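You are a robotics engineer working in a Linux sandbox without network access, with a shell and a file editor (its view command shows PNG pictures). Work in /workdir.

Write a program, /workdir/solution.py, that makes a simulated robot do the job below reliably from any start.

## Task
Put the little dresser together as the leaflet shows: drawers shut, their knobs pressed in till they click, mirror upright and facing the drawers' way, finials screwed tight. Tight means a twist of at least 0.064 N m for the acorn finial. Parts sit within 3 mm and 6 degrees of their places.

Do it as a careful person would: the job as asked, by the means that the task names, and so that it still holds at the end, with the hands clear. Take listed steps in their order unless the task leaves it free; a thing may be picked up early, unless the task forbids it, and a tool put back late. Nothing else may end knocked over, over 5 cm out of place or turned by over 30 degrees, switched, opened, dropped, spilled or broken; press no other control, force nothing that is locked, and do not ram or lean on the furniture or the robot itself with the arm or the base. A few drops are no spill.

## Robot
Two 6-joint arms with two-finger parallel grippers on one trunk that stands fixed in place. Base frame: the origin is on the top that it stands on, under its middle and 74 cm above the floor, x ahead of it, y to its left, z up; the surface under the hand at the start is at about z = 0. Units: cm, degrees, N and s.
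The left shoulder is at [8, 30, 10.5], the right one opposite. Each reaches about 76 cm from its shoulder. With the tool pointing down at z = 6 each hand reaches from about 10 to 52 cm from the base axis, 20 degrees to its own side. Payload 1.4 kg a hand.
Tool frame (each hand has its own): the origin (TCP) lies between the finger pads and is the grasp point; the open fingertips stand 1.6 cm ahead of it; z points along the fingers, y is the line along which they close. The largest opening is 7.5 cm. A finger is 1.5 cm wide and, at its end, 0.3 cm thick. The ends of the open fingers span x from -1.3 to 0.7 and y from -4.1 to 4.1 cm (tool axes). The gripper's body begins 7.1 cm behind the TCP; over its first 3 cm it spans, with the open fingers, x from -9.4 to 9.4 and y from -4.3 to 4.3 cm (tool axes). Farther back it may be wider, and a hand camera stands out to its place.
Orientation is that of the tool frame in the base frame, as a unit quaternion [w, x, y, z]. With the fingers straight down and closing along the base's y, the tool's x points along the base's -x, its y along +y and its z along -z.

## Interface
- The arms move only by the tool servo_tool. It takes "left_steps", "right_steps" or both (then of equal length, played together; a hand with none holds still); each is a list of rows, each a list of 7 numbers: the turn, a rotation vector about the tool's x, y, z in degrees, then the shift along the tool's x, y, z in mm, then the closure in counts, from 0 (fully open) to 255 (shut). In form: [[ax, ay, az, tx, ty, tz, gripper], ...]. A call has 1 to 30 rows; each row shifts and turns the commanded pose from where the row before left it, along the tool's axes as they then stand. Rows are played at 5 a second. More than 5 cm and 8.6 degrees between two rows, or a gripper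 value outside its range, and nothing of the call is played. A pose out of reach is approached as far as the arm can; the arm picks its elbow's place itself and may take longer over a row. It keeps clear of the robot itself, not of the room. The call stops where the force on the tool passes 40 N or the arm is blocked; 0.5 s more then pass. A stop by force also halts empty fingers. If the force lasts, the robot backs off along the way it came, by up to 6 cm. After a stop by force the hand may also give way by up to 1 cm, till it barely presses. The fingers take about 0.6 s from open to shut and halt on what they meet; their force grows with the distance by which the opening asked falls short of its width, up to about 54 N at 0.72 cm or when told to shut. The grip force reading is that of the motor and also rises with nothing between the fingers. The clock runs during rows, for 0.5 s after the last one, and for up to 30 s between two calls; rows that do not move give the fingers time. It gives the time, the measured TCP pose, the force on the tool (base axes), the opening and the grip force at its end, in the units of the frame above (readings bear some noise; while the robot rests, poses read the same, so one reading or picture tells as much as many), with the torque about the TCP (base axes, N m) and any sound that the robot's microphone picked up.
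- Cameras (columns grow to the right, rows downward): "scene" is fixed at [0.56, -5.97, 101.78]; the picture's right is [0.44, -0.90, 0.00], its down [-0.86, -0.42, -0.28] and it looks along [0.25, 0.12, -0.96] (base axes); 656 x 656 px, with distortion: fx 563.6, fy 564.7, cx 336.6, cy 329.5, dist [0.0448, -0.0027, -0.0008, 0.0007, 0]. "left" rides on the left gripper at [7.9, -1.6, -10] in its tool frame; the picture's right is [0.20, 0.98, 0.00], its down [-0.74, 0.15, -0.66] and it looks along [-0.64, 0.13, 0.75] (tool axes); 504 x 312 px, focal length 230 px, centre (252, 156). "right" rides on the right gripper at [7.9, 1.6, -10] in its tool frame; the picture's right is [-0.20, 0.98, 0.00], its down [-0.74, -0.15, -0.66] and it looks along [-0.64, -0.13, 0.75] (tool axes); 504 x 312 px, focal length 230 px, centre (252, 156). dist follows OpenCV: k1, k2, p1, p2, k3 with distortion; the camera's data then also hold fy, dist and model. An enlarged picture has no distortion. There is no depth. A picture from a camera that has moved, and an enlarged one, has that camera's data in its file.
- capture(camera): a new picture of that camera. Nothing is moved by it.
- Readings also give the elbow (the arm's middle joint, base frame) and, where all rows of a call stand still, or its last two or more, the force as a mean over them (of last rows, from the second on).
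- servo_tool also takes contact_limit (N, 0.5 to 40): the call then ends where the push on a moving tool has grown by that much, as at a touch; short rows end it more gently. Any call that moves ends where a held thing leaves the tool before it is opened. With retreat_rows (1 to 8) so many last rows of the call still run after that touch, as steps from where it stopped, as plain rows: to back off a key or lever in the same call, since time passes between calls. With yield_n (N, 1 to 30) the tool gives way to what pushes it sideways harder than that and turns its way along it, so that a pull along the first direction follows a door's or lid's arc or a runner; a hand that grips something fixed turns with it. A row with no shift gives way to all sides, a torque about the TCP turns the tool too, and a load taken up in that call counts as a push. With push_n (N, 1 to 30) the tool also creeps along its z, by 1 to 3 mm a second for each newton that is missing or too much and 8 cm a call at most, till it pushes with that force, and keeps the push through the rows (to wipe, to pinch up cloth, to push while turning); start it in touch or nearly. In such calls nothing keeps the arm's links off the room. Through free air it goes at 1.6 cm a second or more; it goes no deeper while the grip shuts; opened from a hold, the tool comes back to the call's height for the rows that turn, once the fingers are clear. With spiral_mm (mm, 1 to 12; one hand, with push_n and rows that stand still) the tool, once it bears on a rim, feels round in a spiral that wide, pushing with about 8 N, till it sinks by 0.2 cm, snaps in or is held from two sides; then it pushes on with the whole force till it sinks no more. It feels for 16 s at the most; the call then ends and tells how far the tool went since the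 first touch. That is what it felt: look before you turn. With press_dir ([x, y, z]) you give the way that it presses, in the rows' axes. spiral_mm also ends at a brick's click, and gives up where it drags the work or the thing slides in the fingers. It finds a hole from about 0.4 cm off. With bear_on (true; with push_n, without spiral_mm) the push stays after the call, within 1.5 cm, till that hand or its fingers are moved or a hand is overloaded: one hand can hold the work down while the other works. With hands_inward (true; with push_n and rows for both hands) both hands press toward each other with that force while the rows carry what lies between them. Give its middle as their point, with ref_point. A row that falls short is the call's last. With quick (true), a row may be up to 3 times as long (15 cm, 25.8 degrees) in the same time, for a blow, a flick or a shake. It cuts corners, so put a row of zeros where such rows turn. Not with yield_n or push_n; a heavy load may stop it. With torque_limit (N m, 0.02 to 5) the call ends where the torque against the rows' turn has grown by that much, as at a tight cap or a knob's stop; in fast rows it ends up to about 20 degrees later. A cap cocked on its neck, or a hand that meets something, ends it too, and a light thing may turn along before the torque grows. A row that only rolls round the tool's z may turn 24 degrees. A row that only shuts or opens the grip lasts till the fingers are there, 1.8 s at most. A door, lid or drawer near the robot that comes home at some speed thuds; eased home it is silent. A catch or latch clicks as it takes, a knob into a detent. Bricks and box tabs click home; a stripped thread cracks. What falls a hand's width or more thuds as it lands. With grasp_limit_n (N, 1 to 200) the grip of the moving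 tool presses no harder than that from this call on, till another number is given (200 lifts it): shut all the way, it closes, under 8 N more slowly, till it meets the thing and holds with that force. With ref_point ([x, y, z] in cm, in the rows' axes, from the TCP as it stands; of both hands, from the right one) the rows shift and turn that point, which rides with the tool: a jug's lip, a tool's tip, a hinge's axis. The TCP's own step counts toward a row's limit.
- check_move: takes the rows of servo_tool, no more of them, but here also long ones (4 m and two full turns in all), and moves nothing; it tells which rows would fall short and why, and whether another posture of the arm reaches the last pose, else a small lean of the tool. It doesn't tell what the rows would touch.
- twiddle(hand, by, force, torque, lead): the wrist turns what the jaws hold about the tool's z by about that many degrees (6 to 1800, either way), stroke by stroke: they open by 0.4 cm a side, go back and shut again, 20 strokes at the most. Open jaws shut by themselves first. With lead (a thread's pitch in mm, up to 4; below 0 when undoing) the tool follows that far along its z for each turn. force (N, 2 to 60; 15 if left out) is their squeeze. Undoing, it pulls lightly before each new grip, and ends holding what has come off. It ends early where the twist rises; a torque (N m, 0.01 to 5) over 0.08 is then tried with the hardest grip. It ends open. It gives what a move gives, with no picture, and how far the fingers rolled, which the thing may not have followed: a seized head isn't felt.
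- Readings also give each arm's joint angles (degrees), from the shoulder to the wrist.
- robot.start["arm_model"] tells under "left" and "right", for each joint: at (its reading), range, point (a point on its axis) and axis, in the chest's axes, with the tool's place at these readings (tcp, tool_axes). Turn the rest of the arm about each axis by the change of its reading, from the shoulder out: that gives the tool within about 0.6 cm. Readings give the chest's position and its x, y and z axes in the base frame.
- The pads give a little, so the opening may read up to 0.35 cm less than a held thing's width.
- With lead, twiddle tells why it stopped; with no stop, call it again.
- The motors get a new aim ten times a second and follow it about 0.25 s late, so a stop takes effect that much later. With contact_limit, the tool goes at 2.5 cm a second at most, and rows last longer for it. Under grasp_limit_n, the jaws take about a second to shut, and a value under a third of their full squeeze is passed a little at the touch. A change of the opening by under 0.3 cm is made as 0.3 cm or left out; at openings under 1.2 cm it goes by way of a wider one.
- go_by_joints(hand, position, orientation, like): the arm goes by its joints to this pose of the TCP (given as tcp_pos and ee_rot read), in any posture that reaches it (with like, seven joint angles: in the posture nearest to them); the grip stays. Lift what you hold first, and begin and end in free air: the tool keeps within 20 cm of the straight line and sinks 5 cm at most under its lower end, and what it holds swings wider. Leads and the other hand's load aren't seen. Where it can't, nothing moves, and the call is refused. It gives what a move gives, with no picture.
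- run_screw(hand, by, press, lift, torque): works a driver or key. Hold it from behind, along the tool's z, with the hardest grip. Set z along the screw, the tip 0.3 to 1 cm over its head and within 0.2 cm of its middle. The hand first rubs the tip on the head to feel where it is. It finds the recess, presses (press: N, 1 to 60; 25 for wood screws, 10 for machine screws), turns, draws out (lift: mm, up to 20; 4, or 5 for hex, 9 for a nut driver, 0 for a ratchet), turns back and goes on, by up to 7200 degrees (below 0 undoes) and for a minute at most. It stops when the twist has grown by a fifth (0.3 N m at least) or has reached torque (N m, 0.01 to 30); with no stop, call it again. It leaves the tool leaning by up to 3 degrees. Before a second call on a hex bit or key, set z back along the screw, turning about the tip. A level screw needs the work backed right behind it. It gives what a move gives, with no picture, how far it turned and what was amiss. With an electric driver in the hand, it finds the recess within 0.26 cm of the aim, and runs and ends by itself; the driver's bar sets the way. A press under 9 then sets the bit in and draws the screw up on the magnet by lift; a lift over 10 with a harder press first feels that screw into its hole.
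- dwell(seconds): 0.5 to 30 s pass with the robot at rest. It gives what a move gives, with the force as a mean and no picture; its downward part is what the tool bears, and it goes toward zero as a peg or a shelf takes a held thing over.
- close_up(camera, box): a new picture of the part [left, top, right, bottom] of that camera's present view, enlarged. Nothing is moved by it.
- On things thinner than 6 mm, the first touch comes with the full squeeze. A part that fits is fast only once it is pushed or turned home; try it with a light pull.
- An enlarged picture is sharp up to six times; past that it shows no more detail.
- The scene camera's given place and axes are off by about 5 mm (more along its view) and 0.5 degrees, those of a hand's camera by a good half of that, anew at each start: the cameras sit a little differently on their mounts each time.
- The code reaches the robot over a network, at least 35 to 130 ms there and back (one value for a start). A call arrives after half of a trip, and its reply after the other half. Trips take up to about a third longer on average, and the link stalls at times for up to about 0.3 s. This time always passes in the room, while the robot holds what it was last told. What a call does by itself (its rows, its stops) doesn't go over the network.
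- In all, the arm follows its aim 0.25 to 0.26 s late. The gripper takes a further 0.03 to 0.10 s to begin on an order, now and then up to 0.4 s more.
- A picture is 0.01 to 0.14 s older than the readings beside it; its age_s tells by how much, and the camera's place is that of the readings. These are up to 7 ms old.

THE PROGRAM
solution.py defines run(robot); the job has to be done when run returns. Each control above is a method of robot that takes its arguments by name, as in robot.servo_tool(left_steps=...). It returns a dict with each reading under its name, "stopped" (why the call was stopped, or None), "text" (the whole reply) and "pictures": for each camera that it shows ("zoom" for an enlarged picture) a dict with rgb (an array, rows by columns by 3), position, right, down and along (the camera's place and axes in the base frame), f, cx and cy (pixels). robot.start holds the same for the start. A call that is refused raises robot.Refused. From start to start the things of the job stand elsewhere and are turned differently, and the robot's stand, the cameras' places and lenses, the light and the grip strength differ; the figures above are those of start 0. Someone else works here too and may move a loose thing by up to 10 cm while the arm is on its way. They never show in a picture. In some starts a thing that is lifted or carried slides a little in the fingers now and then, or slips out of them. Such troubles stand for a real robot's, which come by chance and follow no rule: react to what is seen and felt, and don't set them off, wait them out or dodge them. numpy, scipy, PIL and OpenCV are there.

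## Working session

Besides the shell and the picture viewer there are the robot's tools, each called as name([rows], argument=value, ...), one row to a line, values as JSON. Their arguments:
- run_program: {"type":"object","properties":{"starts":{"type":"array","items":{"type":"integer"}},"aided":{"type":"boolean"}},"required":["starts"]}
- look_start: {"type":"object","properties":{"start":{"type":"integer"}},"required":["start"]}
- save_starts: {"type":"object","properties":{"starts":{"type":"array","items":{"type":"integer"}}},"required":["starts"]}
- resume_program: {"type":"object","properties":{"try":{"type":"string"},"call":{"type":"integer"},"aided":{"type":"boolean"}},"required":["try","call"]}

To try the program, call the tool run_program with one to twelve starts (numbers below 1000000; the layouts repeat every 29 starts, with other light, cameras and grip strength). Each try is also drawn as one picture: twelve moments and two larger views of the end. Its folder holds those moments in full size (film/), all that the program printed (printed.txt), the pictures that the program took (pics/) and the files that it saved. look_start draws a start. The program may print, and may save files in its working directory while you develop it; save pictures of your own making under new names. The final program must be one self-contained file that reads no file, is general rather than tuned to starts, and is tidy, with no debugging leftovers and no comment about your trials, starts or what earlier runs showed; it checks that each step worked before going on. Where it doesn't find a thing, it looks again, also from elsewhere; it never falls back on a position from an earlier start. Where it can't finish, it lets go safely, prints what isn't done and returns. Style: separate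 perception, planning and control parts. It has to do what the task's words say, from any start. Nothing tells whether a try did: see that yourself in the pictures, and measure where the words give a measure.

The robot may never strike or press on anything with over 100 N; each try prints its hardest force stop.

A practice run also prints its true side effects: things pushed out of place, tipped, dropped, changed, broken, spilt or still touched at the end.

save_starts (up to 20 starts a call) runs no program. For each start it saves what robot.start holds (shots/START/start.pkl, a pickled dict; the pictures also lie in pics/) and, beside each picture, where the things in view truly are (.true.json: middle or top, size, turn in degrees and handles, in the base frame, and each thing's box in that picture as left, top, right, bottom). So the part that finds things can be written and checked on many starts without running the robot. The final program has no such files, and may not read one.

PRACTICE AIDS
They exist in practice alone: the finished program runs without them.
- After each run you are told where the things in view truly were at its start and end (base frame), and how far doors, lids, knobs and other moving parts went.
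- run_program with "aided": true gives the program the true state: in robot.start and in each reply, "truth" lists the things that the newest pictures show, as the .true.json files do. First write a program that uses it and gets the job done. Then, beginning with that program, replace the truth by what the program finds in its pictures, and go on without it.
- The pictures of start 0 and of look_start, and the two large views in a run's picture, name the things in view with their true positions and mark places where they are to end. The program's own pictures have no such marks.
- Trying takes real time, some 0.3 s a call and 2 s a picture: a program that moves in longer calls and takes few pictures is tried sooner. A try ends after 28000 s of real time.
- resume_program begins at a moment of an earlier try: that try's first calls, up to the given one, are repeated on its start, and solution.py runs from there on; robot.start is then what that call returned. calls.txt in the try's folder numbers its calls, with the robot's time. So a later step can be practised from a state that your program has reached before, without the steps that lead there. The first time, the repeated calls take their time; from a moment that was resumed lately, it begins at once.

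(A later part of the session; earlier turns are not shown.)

```bash
cd /workdir; cat src/40_plan.py
```

```text
# ======================================================================================================
# Planning: kinematics, clearances and paths
# ======================================================================================================

DOWN = pose(axes=np.diag([-1.0, 1.0, -1.0]))
JOINTS = [0, 1, 3, 4, 5, 6]
SQUARE = np.array([0.0, 0.0, 90.0, 90.0, 90.0, 0.0])
JOINT_AXES = np.array([EZ, EY, EY, EY, EX, EZ])
OPEN, PAD_GIVE = 7.5, 0.35
MAST = np.array([((-9, -5.5, 0), (5.3, 5.5, 12)), ((-30, -3, 12), (0.5, 3, 90))], float)
FINGERTIP = np.array([-0.1, 0.0, 1.7])


def tool_at(position, heading, tilt=0.0):
    """Tool pose with the fingers down, then raised by tilt toward heading. The camera is on the other side."""
    return pose(position) @ turn(EZ, heading) @ turn(EY, -tilt) @ DOWN


class Kinematics:
    """One arm. Joint angles are counted from the square posture, about the axes JOINT_AXES."""

    def __init__(self, model, chest):
        at, points, axes = (np.array(model[key], float)[JOINTS] for key in ('at', 'point', 'axis'))
        motion, self.points, self.signs = np.eye(4), np.zeros((6, 3)), np.zeros(6)
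        for i in range(6):
            self.points[i] = apply(motion, points[i]) + chest
            self.signs[i] = np.sign(motion[:3, :3] @ axes[i] @ JOINT_AXES[i])
            motion = motion @ turn_about(points[i], axes[i], SQUARE[i] - at[i])
        self.points[:, 1] = self.points[0, 1]
        self.points[4, 0] = self.points[5, 0] = self.points[3, 0]
        self.tool = pose(apply(motion, model['tcp']) + chest) @ DOWN
        self.tool[1, 3] = self.points[0, 1]
        self.limits = np.sort((np.array(model['range'], float)[JOINTS] - SQUARE[:, None]) * self.signs[:, None], 1)

    def from_readings(self, angles):
        return (np.array(angles, float)[JOINTS] - SQUARE) * self.signs

    def links(self, joints):
        """For postures (n by 6), the motion of each link from the square posture (n by 6 by 4 by 4)."""
        joints = np.radians(np.atleast_2d(joints))
        steps = np.tile(np.eye(4), (len(joints), 6, 1, 1))
        for i, axis in enumerate(JOINT_AXES.argmax(1)):
            a, b = (axis + 1) % 3, (axis + 2) % 3
            steps[:, i, a, a] = steps[:, i, b, b] = np.cos(joints[:, i])
            steps[:, i, b, a], steps[:, i, a, b] = np.sin(joints[:, i]), -np.sin(joints[:, i])
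            steps[:, i, :3, 3] = self.points[i] - steps[:, i, :3, :3] @ self.points[i]
            if i:
                steps[:, i] = steps[:, i - 1] @ steps[:, i]
        return steps

    def forward(self, joints):
        tools = self.links(joints)[:, 5] @ self.tool
        return tools if np.ndim(joints) > 1 else tools[0]

    def jacobian(self, joints):
        """Shift (cm) and turn (radians) of the tool, in base axes, for each degree of each joint."""
        links = self.links(joints)[0]
        axes = np.einsum('iab,ib->ia', links[:, :3, :3], JOINT_AXES)
        points = np.einsum('iab,ib->ia', links[:, :3, :3], self.points) + links[:, :3, 3]
        return np.radians(np.c_[np.cross(axes, (links[5] @ self.tool)[:3, 3] - points), axes].T)

    def solve(self, tools):
        """The posture for each tool pose, whatever the joint limits; NaN where it is too far."""
        base, shoulder, elbow, pitch, wrist = self.points[:5]
        motion = np.asarray(tools) @ inverse(self.tool)
        centre = motion[..., :3, :3] @ wrist + motion[..., :3, 3] - base
        azimuth = np.arctan2(centre[..., 1], centre[..., 0])
        cos, sin = np.cos(azimuth)[..., None], np.sin(azimuth)[..., None]
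        row_x = cos * motion[..., 0, :3] + sin * motion[..., 1, :3]
        row_y = cos * motion[..., 1, :3] - sin * motion[..., 0, :3]
        slope = np.arctan2(row_x[..., 2], motion[..., 2, 2])
        drop = pitch[2] - wrist[2]
        out = np.hypot(centre[..., 0], centre[..., 1]) + drop * np.sin(slope) - (shoulder - base)[0]
        up = centre[..., 2] + drop * np.cos(slope) - (shoulder - base)[2]
        upper, fore = norm(elbow - shoulder), norm(pitch - elbow)
        bend = (out ** 2 + up ** 2 - upper ** 2 - fore ** 2) / (2 * upper * fore)
        bend = np.arccos(np.where(np.abs(bend) < 1, bend, np.nan))
        lean = np.arctan2(out, up) - np.arctan2(fore * np.sin(bend), upper + fore * np.cos(bend))
        bend = bend - np.arctan2((pitch - elbow)[0], (pitch - elbow)[2])
        return wrap(np.degrees(np.stack([azimuth, lean, bend, slope - lean - bend, -np.arcsin(np.clip(row_y[..., 2], -1, 1)),
                                         np.arctan2(row_y[..., 0], row_y[..., 1])], -1)))

    def nearest(self, tools, offset=0.0):
        """Postures within the joint limits for some tool poses. Where need be, the tool leans to keep its place."""
        tools = np.array(tools)
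        for _ in range(4):
            wanted = self.solve(tools)
            joints = np.clip(wanted, self.limits[:, 0] + offset + 1.5, self.limits[:, 1] + offset - 1.5)
            if not (np.abs(joints - wanted) > 0.1).any():
                break
            tools[:, :3, :3] = self.forward(joints)[:, :3, :3]
        return joints

    def slack(self, joints):
        """Degrees left to the nearest joint limit; below zero if the posture is impossible."""
        room = np.minimum(joints - self.limits[:, 0], self.limits[:, 1] - joints).min(-1)
        return np.where(np.isnan(room), -99.0, room)


def beads(start, end, count, radius):
    return np.c_[np.linspace(start, end, count), np.full(count, radius)]


def finger_beads(gap):
    """Spheres that fill both fingers, in the tool's frame."""
    rows = []
    for z, back, count, thick in ((1.45, -0.7, 4, 0.32), (0.9, -1.25, 4, 0.42), (0.3, -1.85, 5, 0.52), (-0.4, -2.5, 5, 0.64),
                                  (-1.2, -3.2, 5, 0.85), (-2.1, -4.1, 5, 1.2), (-3.2, -5.3, 5, 1.7), (-4.7, -8.2, 6, 2.3)):
        for side in (-1, 1):
            y = side * (gap + thick) / 2
            rows.append(beads((0.65 - thick / 2, y, z), (back + thick / 3, y, z), count, thick / 2))
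    return np.vstack(rows)


def gripper_beads(gap, camera_y):
    """Spheres that fill the gripper's body and its camera, in the tool's frame."""
    width = max(3.1, gap / 2 + 1.4)
    return np.vstack([beads((-0.5, y, -6.6), (-8.3, y, -6.6), 5, 1.45) for y in np.linspace(-width, width, 5)]
                     + [beads((-4.4, 0, -10), (-4.4, 0, -13), 2, 3.6), beads((-8.4, 0, -9.5), (-8.4, 0, -9.5), 1, 2.2),
                        beads((0, 0.3 * camera_y, -11.5), (6.5, camera_y, -11.2), 5, 1.1),
                        beads((8.7, 1.1 * camera_y, -10.9), (8.7, 1.1 * camera_y, -10.9), 1, 2.1)])


def moved_beads(frames, spheres):
    """Spheres (m by 4) carried by frames (n by 4 by 4), as n by m by 4."""
    result = np.empty((len(frames), len(spheres), 4))
    result[..., :3] = spheres[:, :3] @ frames[:, :3, :3].transpose(0, 2, 1) + frames[:, None, :3, 3]
    result[..., 3] = spheres[:, 3]
    return result


def bead_gaps(a, b):
    """Least gap between two sets of spheres, for each of n postures."""
    squares = np.sum(a[..., :3] ** 2, -1)[..., :, None] + np.sum(b[..., :3] ** 2, -1)[..., None, :]
    apart = np.sqrt(np.maximum(squares - 2 * a[..., :3] @ np.swapaxes(b[..., :3], -1, -2), 0))
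    return ((apart - b[..., None, :, 3]).min(-1) - a[..., 3]).min(-1)


def box_gaps(spheres, obstacles, horizon=2.5):
    """Least gap between spheres (n by m by 4) and the obstacles, each a pose with boxes (k by low, high by 3)."""
    centres, radii = np.ascontiguousarray(spheres[..., :3].reshape(-1, 3).T), spheres[..., 3].ravel()
    gaps, reach = np.full(len(radii), horizon), radii + horizon
    for frame, boxes in obstacles:
        local = frame[:3, :3].T @ centres - (frame[:3, 3] @ frame[:3, :3])[:, None]
        low, high = boxes[:, 0].T[..., None], boxes[:, 1].T[..., None]
        near = np.flatnonzero(np.maximum(low.min(1) - local, local - high.max(1)).max(0) < reach)
        if len(near):
            beyond = np.maximum(low - local[:, None, near], local[:, None, near] - high)
            apart = np.sqrt(np.sum(np.maximum(beyond, 0) ** 2, 0)) + np.minimum(beyond.max(0), 0)
            gaps[near] = np.minimum(gaps[near], apart.min(0) - radii[near])
    return gaps.reshape(spheres.shape[:2]).min(1, initial=horizon)


class Body:
    """The room that one arm takes up."""

    def __init__(self, kinematics, camera_y):
        self.kinematics, self.camera_y = kinematics, camera_y
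        base, shoulder, elbow, pitch, wrist = kinematics.points[:5]
        self.parts = [(0, np.vstack([beads(base - 4 * EZ, base - EZ, 2, 3.9), beads(shoulder - 2 * EY, shoulder + 2 * EY, 2, 3.9)])),
                      (1, beads(shoulder + 5 * EZ, elbow - 4 * EZ, 6, 3.7)),
                      (2, np.vstack([beads(elbow, elbow + (3, 0, 5), 2, 5.2), beads(elbow + (8, 0, 6), pitch, 6, 3.8)])),
                      (3, np.vstack([beads(wrist + 4.5 * EX, wrist + 7.3 * EX, 2, 3.8), beads(wrist, pitch + (4, 0, -2), 2, 3.8)]))]

    def spheres(self, joints, gap):
        """Spheres of the arm, of the gripper's body and of the fingers, and the tool's poses."""
        links = self.kinematics.links(joints)
        tools = links[:, 5] @ self.kinematics.tool
        arm = np.concatenate([moved_beads(links[:, link], spheres) for link, spheres in self.parts], 1)
        return arm, moved_beads(tools, gripper_beads(gap, self.camera_y)), moved_beads(tools, finger_beads(gap)), tools


class Room:
    """What one arm has to keep clear of, for a given opening and load.

    The robot guards itself by its readings, which lie offsets from the truth; guarded are the spheres that it sees."""

    def __init__(self, body, obstacles, others, gap, load, touchable, offsets, guarded):
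        self.body, self.obstacles, self.others, self.gap, self.load = body, obstacles, others, gap, load
        self.touchable, self.offsets, self.guarded = touchable, offsets, guarded

    def clearance(self, joints):
        """Least gap for each posture. The arm and the gripper's body are asked for more than fingers and load."""
        joints = np.atleast_2d(joints)
        readings = joints - self.offsets.at(self.body.kinematics.forward(joints))
        slack = self.body.kinematics.slack(readings)
        result = np.minimum(slack, -1.0)
        valid = slack >= 0
        if valid.any():
            arm, gripper, fingers, tools = self.body.spheres(joints[valid], self.gap)
            if self.load is not None:
                fingers = np.concatenate([fingers, moved_beads(tools, self.load)], 1)
            hand, bulk = np.concatenate([gripper, fingers[:, ::3]], 1), np.concatenate([arm[:, 4:], gripper], 1)
            result[valid] = np.min([box_gaps(bulk, self.obstacles + self.touchable) - 0.3, box_gaps(fingers, self.obstacles),
                                    bead_gaps(hand, arm[:, :10]) + 0.3,
                                    bead_gaps(np.concatenate([arm, hand], 1), self.others) - 0.3], 0)
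            valid &= result > 0
        if valid.any():
            read = np.concatenate(self.body.spheres(readings[valid], self.gap)[:2], 1)
            gaps = np.minimum(bead_gaps(read, self.guarded) - 0.5, box_gaps(read, [(np.eye(4), MAST)]) - 0.3)
            result[valid] = np.minimum(result[valid], 1.0 + 1.5 * gaps)
        return result

    def roughly(self, joints):
        """A quick upper limit to the clearance, from the far corners of the gripper alone."""
        corners = np.array([(0, 0, 1.3, 0.3), (8.7, self.body.camera_y, -10.9, 2.0), (-8.3, 0, -6.6, 1.4), (-4.4, 0, -19, 3.5)])
        spheres = moved_beads(self.body.kinematics.forward(joints), corners)
        return np.minimum(box_gaps(spheres, self.obstacles), bead_gaps(spheres, self.others[::2]))

    def between(self, a, b, step=1.2):
        """Postures on the straight way through joint space, about a step (cm) apart."""
        count = int(np.abs(b - a) @ [0.8, 0.8, 0.6, 0.5, 0.35, 0.2] / step / 1.4) + 2
        return np.linspace(a, b, count)

    def passable(self, a, b, margin):
        postures = self.between(a, b)
        return all(len(part) == 0 or self.clearance(part).min() >= margin for part in (postures[3::6], postures))

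    def path(self, start, goal, margin):
        """Postures that lead from start to goal by straight moves with a margin all round, or None."""
        lines = []
        for end in (start, goal):
            way_out = self.way_out(end, margin)
            if way_out is None:
                return None
            lines.append([end] + list(self._line(end, np.linspace(0, 1, int(norm(way_out) + 1.99))[1:, None] * way_out)))
        middle = self._search(lines[0][-1], lines[1][-1], margin - 0.05)
        return None if middle is None else lines[0][:-1] + middle + lines[1][-2::-1]

    def _line(self, joints, shifts):
        kinematics = self.body.kinematics
        tools = np.tile(kinematics.forward(joints), (len(shifts), 1, 1))
        tools[:, :3, 3] += shifts
        return kinematics.nearest(tools, self.offsets.at(tools))

    def way_out(self, joints, margin, least=0.0, sideways=True):
        """A short straight shift of the tool from a tight place to one with the margin, or None."""
        here = self.clearance(joints)[0]
        if here >= margin and not least:
            return np.zeros(3)
        back = -self.body.kinematics.forward(joints)[:3, 2]
        directions = [back, EZ, unit(back + EZ)] + [unit(EZ * up + flat(0, 0, 0, a)[:3, 0]) for up in (1, 0) for a in range(0, 360, 45)]
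        lengths, best = np.arange(0.5, 9, 0.5), (np.inf, None)
        for index, direction in enumerate(directions):
            if index == 3 and (best[0] < 8 or not sideways):
                break
            gaps = self.clearance(self._line(joints, lengths[:, None] * direction))
            free = (gaps >= margin) & (lengths >= least)
            if free.any():
                end = int(np.argmax(free))
                cost = np.sum(np.maximum(margin - gaps[:end], 0)) + 30 * max(0, min(here, 0.5) - gaps[:end + 1].min())
                if cost < best[0]:
                    best = cost, direction * lengths[end]
        return best[1]

    def retreat(self, joints, least):
        """The shift that draws the fingers off a thing, backward or upward."""
        backs = (self.way_out(joints, margin, least, False) for margin in (1.6, 0.8, 0.1))
        return next((back for back in backs if back is not None), -4 * self.body.kinematics.forward(joints)[:3, 2])

    def _search(self, start, goal, margin):
        if self.passable(start, goal, margin):
            return [start, goal]
        detours = [[self._line(end, [rise * EZ])[0] for end in (start, goal)] for rise in (4, 8, 12, 17)]
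        detours += [[end + share * np.array([0, -14, -12, -10, 0, 0]) for end in (start, goal)] for share in (0.5, 1.0)]
        for first, second in detours + list(itertools.product(*zip(*detours[1::2]))):
            way = [start, first, second, goal]
            if self.clearance([first, second]).min() >= margin and all(self.passable(a, b, margin) for a, b in zip(way, way[1:])):
                return self._shortened(way, margin)
        random = np.random.default_rng(0)
        low = np.minimum(start, goal) - [25, 30, 30, 35, 25, 30]
        high = np.maximum(start, goal) + [25, 15, 15, 10, 25, 30]
        trees = [[[start]], [[goal]]]
        for count in range(300):
            grown, other = trees[count % 2], trees[1 - count % 2]
            aim = random.uniform(low, high)
            branch = min(grown, key=lambda way: norm(way[-1] - aim))
            postures = self.between(branch[-1], aim)[1:]
            blocked = np.flatnonzero(self.clearance(postures) < margin + 0.1)
            reached = blocked[0] - 2 if len(blocked) else len(postures) - 1
            if reached < 0:
                continue
            grown.append(branch + [postures[reached]])
            partner = min(other, key=lambda way: norm(way[-1] - postures[reached]))
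            if self.passable(postures[reached], partner[-1], margin):
                way = grown[-1] + partner[::-1]
                return self._shortened(way[::-1] if count % 2 else way, margin)
        return None

    def _shortened(self, way, margin):
        result, index = [way[0]], 0
        while index < len(way) - 1:
            index = next(k for k in range(len(way) - 1, index, -1) if k == index + 1 or self.passable(way[index], way[k], margin))
            result.append(way[index])
        return result


def paced(kinematics, way, pace):
    """Postures, one for each row, along a way through joint space; they slow down at its corners and its ends."""
    steps = np.diff(way, axis=0)
    ways = unit(steps)
    corners = [0] + [i + 1 for i in range(len(steps) - 1) if ways[i] @ ways[i + 1] < 0.85] + [len(steps)]
    rows = []
    for first, last in zip(corners, corners[1:]):
        dense = np.vstack([way[first]] + [np.linspace(way[i], way[i + 1], 4)[1:] for i in range(first, last)])
        tools = kinematics.forward(dense)
        cosines = (np.einsum('nab,nab->n', tools[1:, :3, :3], tools[:-1, :3, :3]) - 1) / 2
        lengths = np.max([np.linalg.norm(np.diff(tools[:, :3, 3], axis=0), axis=1) / 3.2,
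                          np.degrees(np.arccos(np.clip(cosines, -1, 1))) / 6.0, np.abs(np.diff(dense, axis=0)).max(1) / 6.0], 0)
        total = np.r_[0, np.cumsum(lengths + 1e-9)]
        times = np.linspace(0, 1, int(total[-1] / pace) + 3)[1:]
        marks = total[-1] * (0.3 * times + 0.7 * times ** 2 * (3 - 2 * times))
        rows += list(np.column_stack([np.interp(marks, total, column) for column in dense.T]))
    return np.array(rows)
```

```bash
cd /workdir; cat src/45_planner.py
```

```text
LIFT = 3.2
REST = np.array([0.0, -28.0, 22.0, -24.0, 0.0, 0.0])

# The table, the arms' foot plates and the wall in the base frame; what stands behind the board in its frame.
FURNITURE = np.vstack([MAST, [((-30, -90, -9), (110, 90, 0)), ((1, 20, 0), (9.5, 40, 0.5)), ((1, -40, 0), (9.5, -20, 0.5)),
                              ((-30, 45, 0), (110, 90, 90))]])
BACKDROP = np.array([((-50, 15.8, 0), (-10, 40, 11.5))]
                    + [((-12, 15.8 + step, 0), (48, 40, 2.67 * (step + 1))) for step in range(10)], float)
# The room in which the hung mirror's lower half swings, in the chest's frame.
MIRROR_SWING = np.array([((-6.7, -0.3, CHEST_TOP), (6.7, 4.5, 14.0)), ((-6.7, 0.6, 14.0), (6.7, 3.6, 17.0))])


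class Choice:
    """A hand, a grip, and the part's poses when it is taken and when it is let go."""

    def __init__(self, score, hand, grip, start, end):
        self.score, self.hand, self.grip, self.start, self.end = score, hand, grip, start, end


def best_of(choices):
    return max(choices, key=lambda choice: choice.score, default=None)


class Planner:
    """Chooses grips, viewpoints and routes among the things on the bench."""

    SPARE = 1.4

    def __init__(self, bench):
        self.bench, self.hands = bench, bench.link.hands

    def obstacles(self, without=()):
        bench, held = self.bench, [hand.load for hand in self.hands]
        found = [(np.eye(4), FURNITURE), (bench.board.pose, BACKDROP)]
        if not bench.chest.known:
            found.append((bench.board.pose, np.array([((-18, -17, 0), (18, 15, 9.5))], float)))
        if bench.mirror.parent is bench.chest and bench.mirror not in without:
            found.append((bench.chest.pose, MIRROR_SWING))
        return found + [(part.pose, part.kind.boxes) for part in bench.known() if part not in without and part not in held]

    def room(self, hand, gap=None, without=(), touchable=(), alone=False):
        """The room for a hand as it is now. With alone, it is empty and the other arm is taken to be at rest."""
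        resting = np.concatenate(hand.other.body.spheres(REST[None], 4.0)[:2], 1)[0]
        others, guarded = (resting, resting) if alone else (hand.other.bulk(), hand.other.as_read())
        load = None if alone or not hand.load else moved_beads(hand.load.local[None], hand.load.kind.beads)[0]
        return Room(hand.body, self.obstacles(tuple(without) + tuple(touchable)), others, hand.gap if gap is None else gap,
                    load, [(part.pose, part.kind.boxes) for part in touchable], hand.offsets, guarded)

    def rate(self, hand, part, grips, frames, present=False, ample=0.6):
        """How well each grip suits each of some poses of the part; below zero, not at all. Present, it lies there now."""
        tools = np.array(frames)[None] @ np.array([grip.tool for grip in grips]).reshape(-1, 1, 4, 4)
        joints, slack = hand.kinematics.solve(tools), hand.slack(tools)
        widths = np.broadcast_to(np.array([grip.width for grip in grips])[:, None], slack.shape)
        scores = np.full(slack.shape, -99.0)
        for width in np.unique(widths):
            chosen = (widths == width) & (slack > 3) & (tools[..., 2, 2] < 0.1)
            if chosen.any():
                room = self.room(hand, width + self.SPARE, alone=True, without=[part] * (not present or part.kind.turned))
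                gaps = room.clearance(joints[chosen])
                if present:
                    fingers = moved_beads(tools[chosen], finger_beads(width - PAD_GIVE))
                    gaps = np.minimum(gaps, box_gaps(fingers, self.obstacles([part])))
                scores[chosen] = np.where(gaps > ample / 10, 3 + 0.6 * np.minimum(gaps / ample, 1) + np.minimum(slack[chosen], 15) / 30, -99)
        far = np.linalg.norm(tools[..., :2, 3] - hand.kinematics.points[0, :2], axis=-1)
        return scores - part.kind.turned * tools[..., 2, 1] ** 2 - 0.15 * (1 + tools[..., 2, 2]) - far / 60

    @staticmethod
    def spun(part, frame, lying):
        """The poses that are as good as a given one. A turned part that lies is taken from its sides."""
        if not part.kind.turned:
            return [frame]
        if not lying or abs(frame[2, 2]) > 0.9:
            return [frame @ turn(EZ, spin) for spin in range(0, 360, 15)]
        level = np.degrees(np.arctan2(frame[2, 1], frame[2, 0]))
        return [frame @ turn(EZ, level + half + lean) for half in (0, 180) for lean in (0, -15, 15, -30, 30)]

    def takings(self, hand, part, grips, start=None):
        """Those grips with which a hand can take and lift a part where it lies, or at a start; with their scores and poses."""
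        starts = self.spun(part, part.pose if start is None else start, True)
        scores = self.rate(hand, part, grips, starts, start is None)
        usable = np.flatnonzero(scores.max(1) > 0)
        lifted = self.rate(hand, part, [grips[i] for i in usable], [shift(z=LIFT + 0.6) @ frame for frame in starts], ample=1.6)
        return {grips[i]: (row.max(), starts[row.argmax()]) for i, row in zip(usable, np.minimum(scores[usable], lifted)) if row.max() > 0}

    def endings(self, hand, part, grips, ends, setting_down=False):
        """Each of the grips that suits all of some poses of a part, with its score and the last of those poses."""
        variants = [self.spun(part, end, setting_down) for end in ends]
        total = np.min([self.rate(hand, part, grips, frames) for frames in variants], 0)
        return [(grips[index], total[index, variant], variants[-1][variant]) for index, variant in zip(*np.nonzero(total > 0))]

    @staticmethod
    def paired(hand, takings, endings, liking=None):
        """Choices that join a taking with an ending. Liking rates the tool's last pose; far below zero, it rules it out."""
        choices = [Choice(score + takings[grip][0] - grip.cost + (liking(end @ grip.tool) if liking else 0), hand, grip, takings[grip][1], end)
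                   for grip, score, end in endings if grip in takings]
        return [choice for choice in choices if choice.score > -9]

    def choose(self, part, ends, hands, liking=None):
        """The best way to take a part from where it lies through other poses, if any, with one grip; or None."""
        choices = []
        for hand in hands:
            takings = self.takings(hand, part, part.kind.grips)
            endings = self.endings(hand, part, list(takings), ends) if ends else [(grip, *found) for grip, found in takings.items()]
            choices += self.paired(hand, takings, endings, liking)
        return best_of(choices)

    def pick_corner(self, hand, seat):
        """Lets that corner of a held part lead which suits the arm best."""
        def ease(lean):
            seat.lean = lean
            tool = seat.tool(seat.depth + 0.6, 1, 1)
            return hand.slack(tool) + 5 * min(room.clearance(hand.kinematics.solve(tool))[0], 1)

        room = self.room(hand, alone=True)
        seat.lean = max([seat.lean * (a, b, 1) for a in (1, -1) for b in (1, -1)], key=ease)

    def go_on(self, hand, ends, liking=None, setting_down=False):
        """The best way for a hand to bring its load through some poses with the grip that it has; or None."""
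        grip = copy.copy(hand.load.kind.grips[0])
        grip.tool, grip.width = inverse(hand.load.local), hand.gap + 0.1
        return best_of(self.paired(hand, {grip: (0, None)}, self.endings(hand, hand.load, [grip], ends, setting_down), liking))

    def drop_off(self, hand):
        """Where a hand can set its load down with the grip that it has; or None."""
        for places in self.places(hand.load):
            choice = best_of(filter(None, (self.go_on(hand, [shift(z=3) @ place, place], None, True) for place in places)))
            if choice:
                return choice.end
        return None

    def swing(self, hand, finial, gap):
        """The widest clockwise swing of a hand about a finial, as poses of the tool about the middle of its head."""
        room, head, best = self.room(hand, gap, without=[finial], alone=True), apply(finial.pose, finial.kind.head), []
        for tilt in (45, 52, 60):
            poses = np.array([turn(EZ, -spin) @ Grip(np.zeros(3), EY, -tilt, 1.0, 0, 0).tool for spin in range(0, 360, 5)])
            joints = hand.kinematics.solve(pose(head) @ poses)
            free = (hand.slack(pose(head) @ poses) > 7) & (np.abs(joints[:, 4]) < 70)
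            free[free] = room.clearance(joints[free]) > 0.3
            for start in np.flatnonzero(free & ~np.roll(free, 1)):
                best = max(best, list(np.roll(poses, -start, 0)[:np.argmin(np.roll(free, -start))]), key=len)
        return best

    def places(self, part, zones=()):
        """Lists of poses in which a part can be set down outside some zones: in its holders, then on each open spot."""
        bench, kind = self.bench, part.kind
        others = [(other.pose, other.kind.boxes) for other in bench.known() if other not in (part, bench.board)]
        spots = sorted(itertools.product((0, -6, 6, -13, 13, -20, 20, -27, 27, -33, 33), (-12.5, -7, -1, 5, 11)),
                       key=lambda spot: abs(spot[0]) + 0.6 * spot[1])
        groups = [([home for other, home, *_ in KIT if other is kind and kind is not POST], 0.5, others)]
        groups += [([shift(x, y, BOARD_TOP) @ attitude for attitude in kind.headings(45)], 2.4,
                    others + [(bench.board.pose, BOARD.boxes[1:])]) for x, y in spots]
        for homes, margin, obstacles in groups:
            frames = bench.board.pose @ np.reshape(homes, (-1, 4, 4))
            spheres = moved_beads(frames, kind.beads)
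            free = (box_gaps(spheres, obstacles) > margin) & (box_gaps(spheres, zones) > 0) & bench.support(spheres[..., :3]).all(1)
            yield [frame for frame in frames[free] if np.max(distance(frame, part.pose) / np.array([1, 20])) > 1]

    def station(self, part, ends=None, hands=(), liking=None, zones=()):
        """How to move a part to a place outside some zones, from which one of some hands can bring it to its ends; or None."""
        kind = part.kind
        here = {hand: self.takings(hand, part, kind.grips + kind.rough_grips) for hand in self.hands}
        there = {hand: self.endings(hand, part, kind.grips, ends) for hand in hands}
        for places in self.places(part, zones) if any(here.values()) else []:
            choices = []
            for place in places:
                first = best_of(choice for hand, takings in here.items() for choice in self.paired(
                    hand, takings, self.endings(hand, part, list(takings), [shift(z=3) @ place, place], True)))
                second = first and best_of(choice for hand, endings in there.items() for choice in self.paired(
                    hand, self.takings(hand, part, list({ending[0]: 0 for ending in endings}), place), endings, liking))
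                if second or first and not hands:
                    first.score += second.score if second else 0
                    choices.append(first)
            if choices:
                return best_of(choices)
        return None

    def sweep(self, part):
        """A hand, and two poses of its shut fingers that push a lying finial to where it is easier to take; or None."""
        turns = np.array([tool_at((0, 0, 0), heading, tilt) @ turn(EZ, roll) @ pose(-FINGERTIP)
                          for heading in range(0, 360, 20) for tilt in range(0, 41, 10) for roll in range(0, 360, 30)])
        best = (0, None)
        for hand, way in itertools.product(self.hands, [turn(EZ, yaw)[:3, 0] for yaw in range(0, 360, 30)]):
            track = np.c_[part.middle + np.outer(np.arange(1, 6), way), np.full(5, 0.9)]
            places = [part.middle + along * way - 0.45 * EZ for along in (-2.8, -0.8, 1.2, 3.2)]
            tools = np.array([pose(place) @ turns for place in places + [places[0] + 2 * EZ, places[2] + 2 * EZ]])
            tools, room = tools[:, hand.slack(tools).min(0) > 4], self.room(hand, 0.0, without=[part], alone=True)
            if tools.size and box_gaps(track[None], room.obstacles)[0] > 0 and bead_gaps(track, hand.spheres()[0][:2]) > 0:
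                gaps = np.array([room.clearance(joints) for joints in hand.kinematics.solve(tools)])
                scores = (gaps.min(0) > 0.15) * (1 + gaps[4:].min(0))
                if scores.max() > 0:
                    grips = sum(len(self.takings(taker, part, part.kind.grips, pose(5 * way) @ part.pose)) for taker in self.hands)
                    best = max(best, (scores.max() + np.log1p(grips), (hand, tools[[0, 3], scores.argmax()])), key=lambda entry: entry[0])
        return best[1]

    def vantage(self, hand, points, spheres=np.zeros((2, 0, 4)), **wishes):
        """A posture, clear of some spheres, from which a hand's camera sees some points; or None."""
        target, kinematics = np.mean(points, 0), hand.kinematics
        bearing = np.degrees(np.arctan2(*(target - kinematics.points[0])[1::-1]))
        turns = np.array([turn(EZ, bearing + heading) @ turn(EX, lean) @ tool_at((0, 0, 0), 0, tilt)
                          for heading in range(-120, 121, 15) for lean in (-30, 0, 30) for tilt in range(-30, 61, 15)])
        spots = apply(hand.camera.local, [far * unit((right, down, 1)) for far in (18, 22, 27, 34)
                                          for right in (-0.5, 0, 0.5) for down in (-0.38, -0.15)])
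        tools = np.repeat(turns, len(spots), 0)
        tools[:, :3, 3] = target - np.einsum('nab,mb->nma', turns[:, :3, :3], spots).reshape(-1, 3)
        joints = np.vstack([hand.posture, kinematics.solve(tools)])
        moves = np.abs(joints - hand.posture).max(1)
        return self._best_view(hand, self.room(hand), joints, 0.15 * (moves < 0.1) - moves / 300, points, spheres, **wishes)

    def brace(self, hand, seat, spheres, blind=2.0, across=None):
        """A posture in which a hand's shut fingers bear on the chest's top and its camera sees a seat.

        For a seat in the front, the fingers stand behind it, so that a push there cannot turn the chest."""
        chest, frontal = self.bench.chest, abs(seat.way_in[2]) < 0.5
        line = apply(inverse(chest.pose), seat.entry)[0] * frontal
        spots = [(line + aside, y, CHEST_TOP) for aside in (0, -2.5, 2.5, -5, 5, -8, 8, -10, 10) for y in (-3.5, -1.5, 0.3, 3.4, 4.5)
                 if abs(line + aside) < (10.5 if y < -1 or y > 4 else 6) and (frontal or y < -1)]
        turns = [turn(EZ, heading) @ turn(EX, lean) @ tool_at((0, 0, 0), 0, tilt) for heading in range(0, 360, 15)
                 for lean in range(-30, 31, 10) for tilt in range(-30, 31, 10)]
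        tools = np.array([chest.pose @ pose(spot) @ turned @ pose(-FINGERTIP) for spot in spots for turned in turns])
        joints = hand.kinematics.solve(tools)
        scores = -0.3 * frontal * np.repeat(np.abs(np.array(spots)[:, 0] - line), len(turns)) - 4 * (1 + tools[:, 2, 2])
        scores[hand.slack(tools) < 9] = np.nan
        room, spheres = self.room(hand, 0.0, touchable=[chest]), (spheres[0], spheres[1] + (0, 0, 0, 1.0))
        return self._best_view(hand, room, joints, scores, seat.landmarks(), spheres, across, seat.way_in if frontal else None, blind)

    def _best_view(self, hand, room, joints, scores, points, spheres, across=None, toward=None, blind=9.0):
        """Of some postures with their scores, the free one with the best view of some points.

        The view is better near, at right angles to across and along toward. Blind is the cost of none at all."""
        points, kinematics = np.asarray(points), hand.kinematics
        room.others, room.guarded = np.vstack([room.others, spheres[0]]), np.vstack([room.guarded, spheres[1]])
        usable = (kinematics.slack(joints) > 3) & (np.abs(joints[:, 0]) < 100) & (joints[:, 1] > -35) & np.isfinite(scores)
        usable[usable] = room.roughly(joints[usable]) > 1.8
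        joints, scores = joints[usable], scores[usable]
        tools = kinematics.forward(joints)
        cameras = tools @ hand.camera.local
        rays = points.mean(0) - cameras[:, :3, 3]
        far, rays = np.linalg.norm(rays, axis=1), unit(rays)
        right, down, ahead = np.einsum('nab,nma->bnm', cameras[:, :3, :3], points - cameras[:, None, :3, 3])
        outside = (np.abs(right) > 0.8 * ahead) | (np.abs(down + 0.2 * ahead) > 0.36 * ahead)
        scores = scores - far / 14 - blind * outside.mean(1)
        scores += (0 if across is None else -1.5 * (rays @ unit(across)) ** 2) + (0 if toward is None else 1.5 * rays @ unit(toward))
        order, best = np.argsort(-scores)[:1500], (-np.inf, None)
        screens, fingers = np.vstack([*hand.other.spheres(), spheres[0]]), finger_beads(room.gap)
        for batch in np.array_split(order, len(order) // 80 + 1):
            if len(batch) and scores[batch[0]] > best[0]:
                for index in batch[room.clearance(joints[batch]) > 1.6][::2]:
                    if scores[index] > best[0]:
                        hiding = np.vstack([screens, moved_beads(tools[index, None], fingers)[0]])
                        best = max(best, (scores[index] + 2.5 * (self._seen(cameras[index, :3, 3], points, hiding) - 1), index))
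        return None if best[1] is None else joints[best[1]]

    def _seen(self, eye, points, screens):
        """The share of the points that nothing hides from an eye."""
        far, rays = np.linalg.norm(points - eye, axis=1), unit(points - eye)
        standing = [part for part in self.bench.known() if part not in [hand.load for hand in self.hands]]
        return np.mean(np.minimum(cast(standing, eye, rays)[0] + 0.5, screened(screens, eye, rays)) > far)

    def work_zones(self, route):
        """The room that the chest sweeps along a route, and that the hands need round it at the end."""
        frames = [self.bench.chest.pose] + route
        return [(frame, np.array([((-12.3, -6.6, -1), (12.3, 6.6, 9))])) for frame in frames[::2]] + [
            (frames[-1], np.array([((-14.5, -17.5, -1), (14.5, 8.5, 9))]))]

    def chest_route(self):
        """Poses that lead the chest, clear of the kit, to where both arms can work on it; none if it is there."""
        bench, board = self.bench, self.bench.board.pose
        local = inverse(board) @ bench.chest.pose
        now = np.r_[local[:2, 3], yaw_of(local)]
        ahead = float(np.clip(apply(inverse(board), (35, board[1, 3], 0))[1], -3, 7))
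        outline = np.array([(x, y, 1.5, 0) for x in np.linspace(-11.4, 11.4, 17) for y in np.linspace(-5.7, 5.7, 9)
                            if abs(x) > 11 or abs(y) > 5.5])
        obstacles = [(part.pose, part.kind.boxes) for part in bench.known() if bench.board in part.chain()]

        def frames(states):
            return np.array([board @ flat(x, y, BOARD_TOP, yaw) for x, y, yaw in states])

        def leg(a, b):
            return list(np.linspace(a, b, int(max(norm(b[:2] - a[:2]) / 0.7, abs(b[2] - a[2]) / 4)) + 2)[1:])

        def cramped(states):
            return 10 * np.sum(1.2 - box_gaps(moved_beads(frames(states), outline), obstacles, 1.2))

        def unhandy(state):
            return 0.3 * abs(state[0]) + cramped([state])

        goal = min((np.array([x, ahead, 0.0]) for x in (0, -1, -2, -3)), key=unhandy)
        if abs(now[2]) < 6 and abs(now[0] - goal[0]) < 2 and -0.8 < now[1] - goal[1] < 2 and unhandy(now) < unhandy(goal) + 1.5:
            return []
        routes = []
        for yaw in {0.0, 360.0 * np.sign(now[2]) * (abs(now[2]) > 140)}:
            for x, y in itertools.product((-3, -1.5, 0, 1.5), (-3, 0, 3)):
                for share in (0.0, 0.4):
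                    marks = [now, np.r_[x, y, now[2] + share * (yaw - now[2]) / 2], np.r_[x, y, yaw - share * (yaw - now[2]) / 2],
                             np.r_[goal[:2], yaw]]
                    routes.append(sum((leg(a, b) for a, b in zip(marks, marks[1:])), []))
            routes.append(leg(now, np.r_[goal[:2], yaw]))
        return list(frames(min(routes, key=lambda states: len(states) + 2 * cramped(states[::2]))))

    def drag(self, route):
        """The hand and grip that can lead the chest farthest along a route, with the poses that it reaches."""
        chest, best = self.bench.chest, (0, None)
        grips = [grip for grip in chest.kind.grips if grip.tool[2, 2] < -0.999 and grip.tool[2, 3] > 9.3]
        for hand, grip in itertools.product(self.hands, grips):
            tools = np.array([chest.pose] + route) @ grip.tool
            gaps = self.room(hand, grip.width + self.SPARE, without=[chest], alone=True).clearance(hand.kinematics.solve(tools))
            slack = hand.slack(tools)
            count = int(np.argmin(np.r_[(gaps > 1.0) & (slack > 5), False])) - 1
            score = count + min(gaps[:count + 1].min(initial=9), 3) / 6 + min(slack[:count + 1].min(initial=40), 40) / 80
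            if count > 0 and score > best[0]:
                best = score, Choice(score, hand, grip, chest.pose, route[:count])
        return best[1]
```

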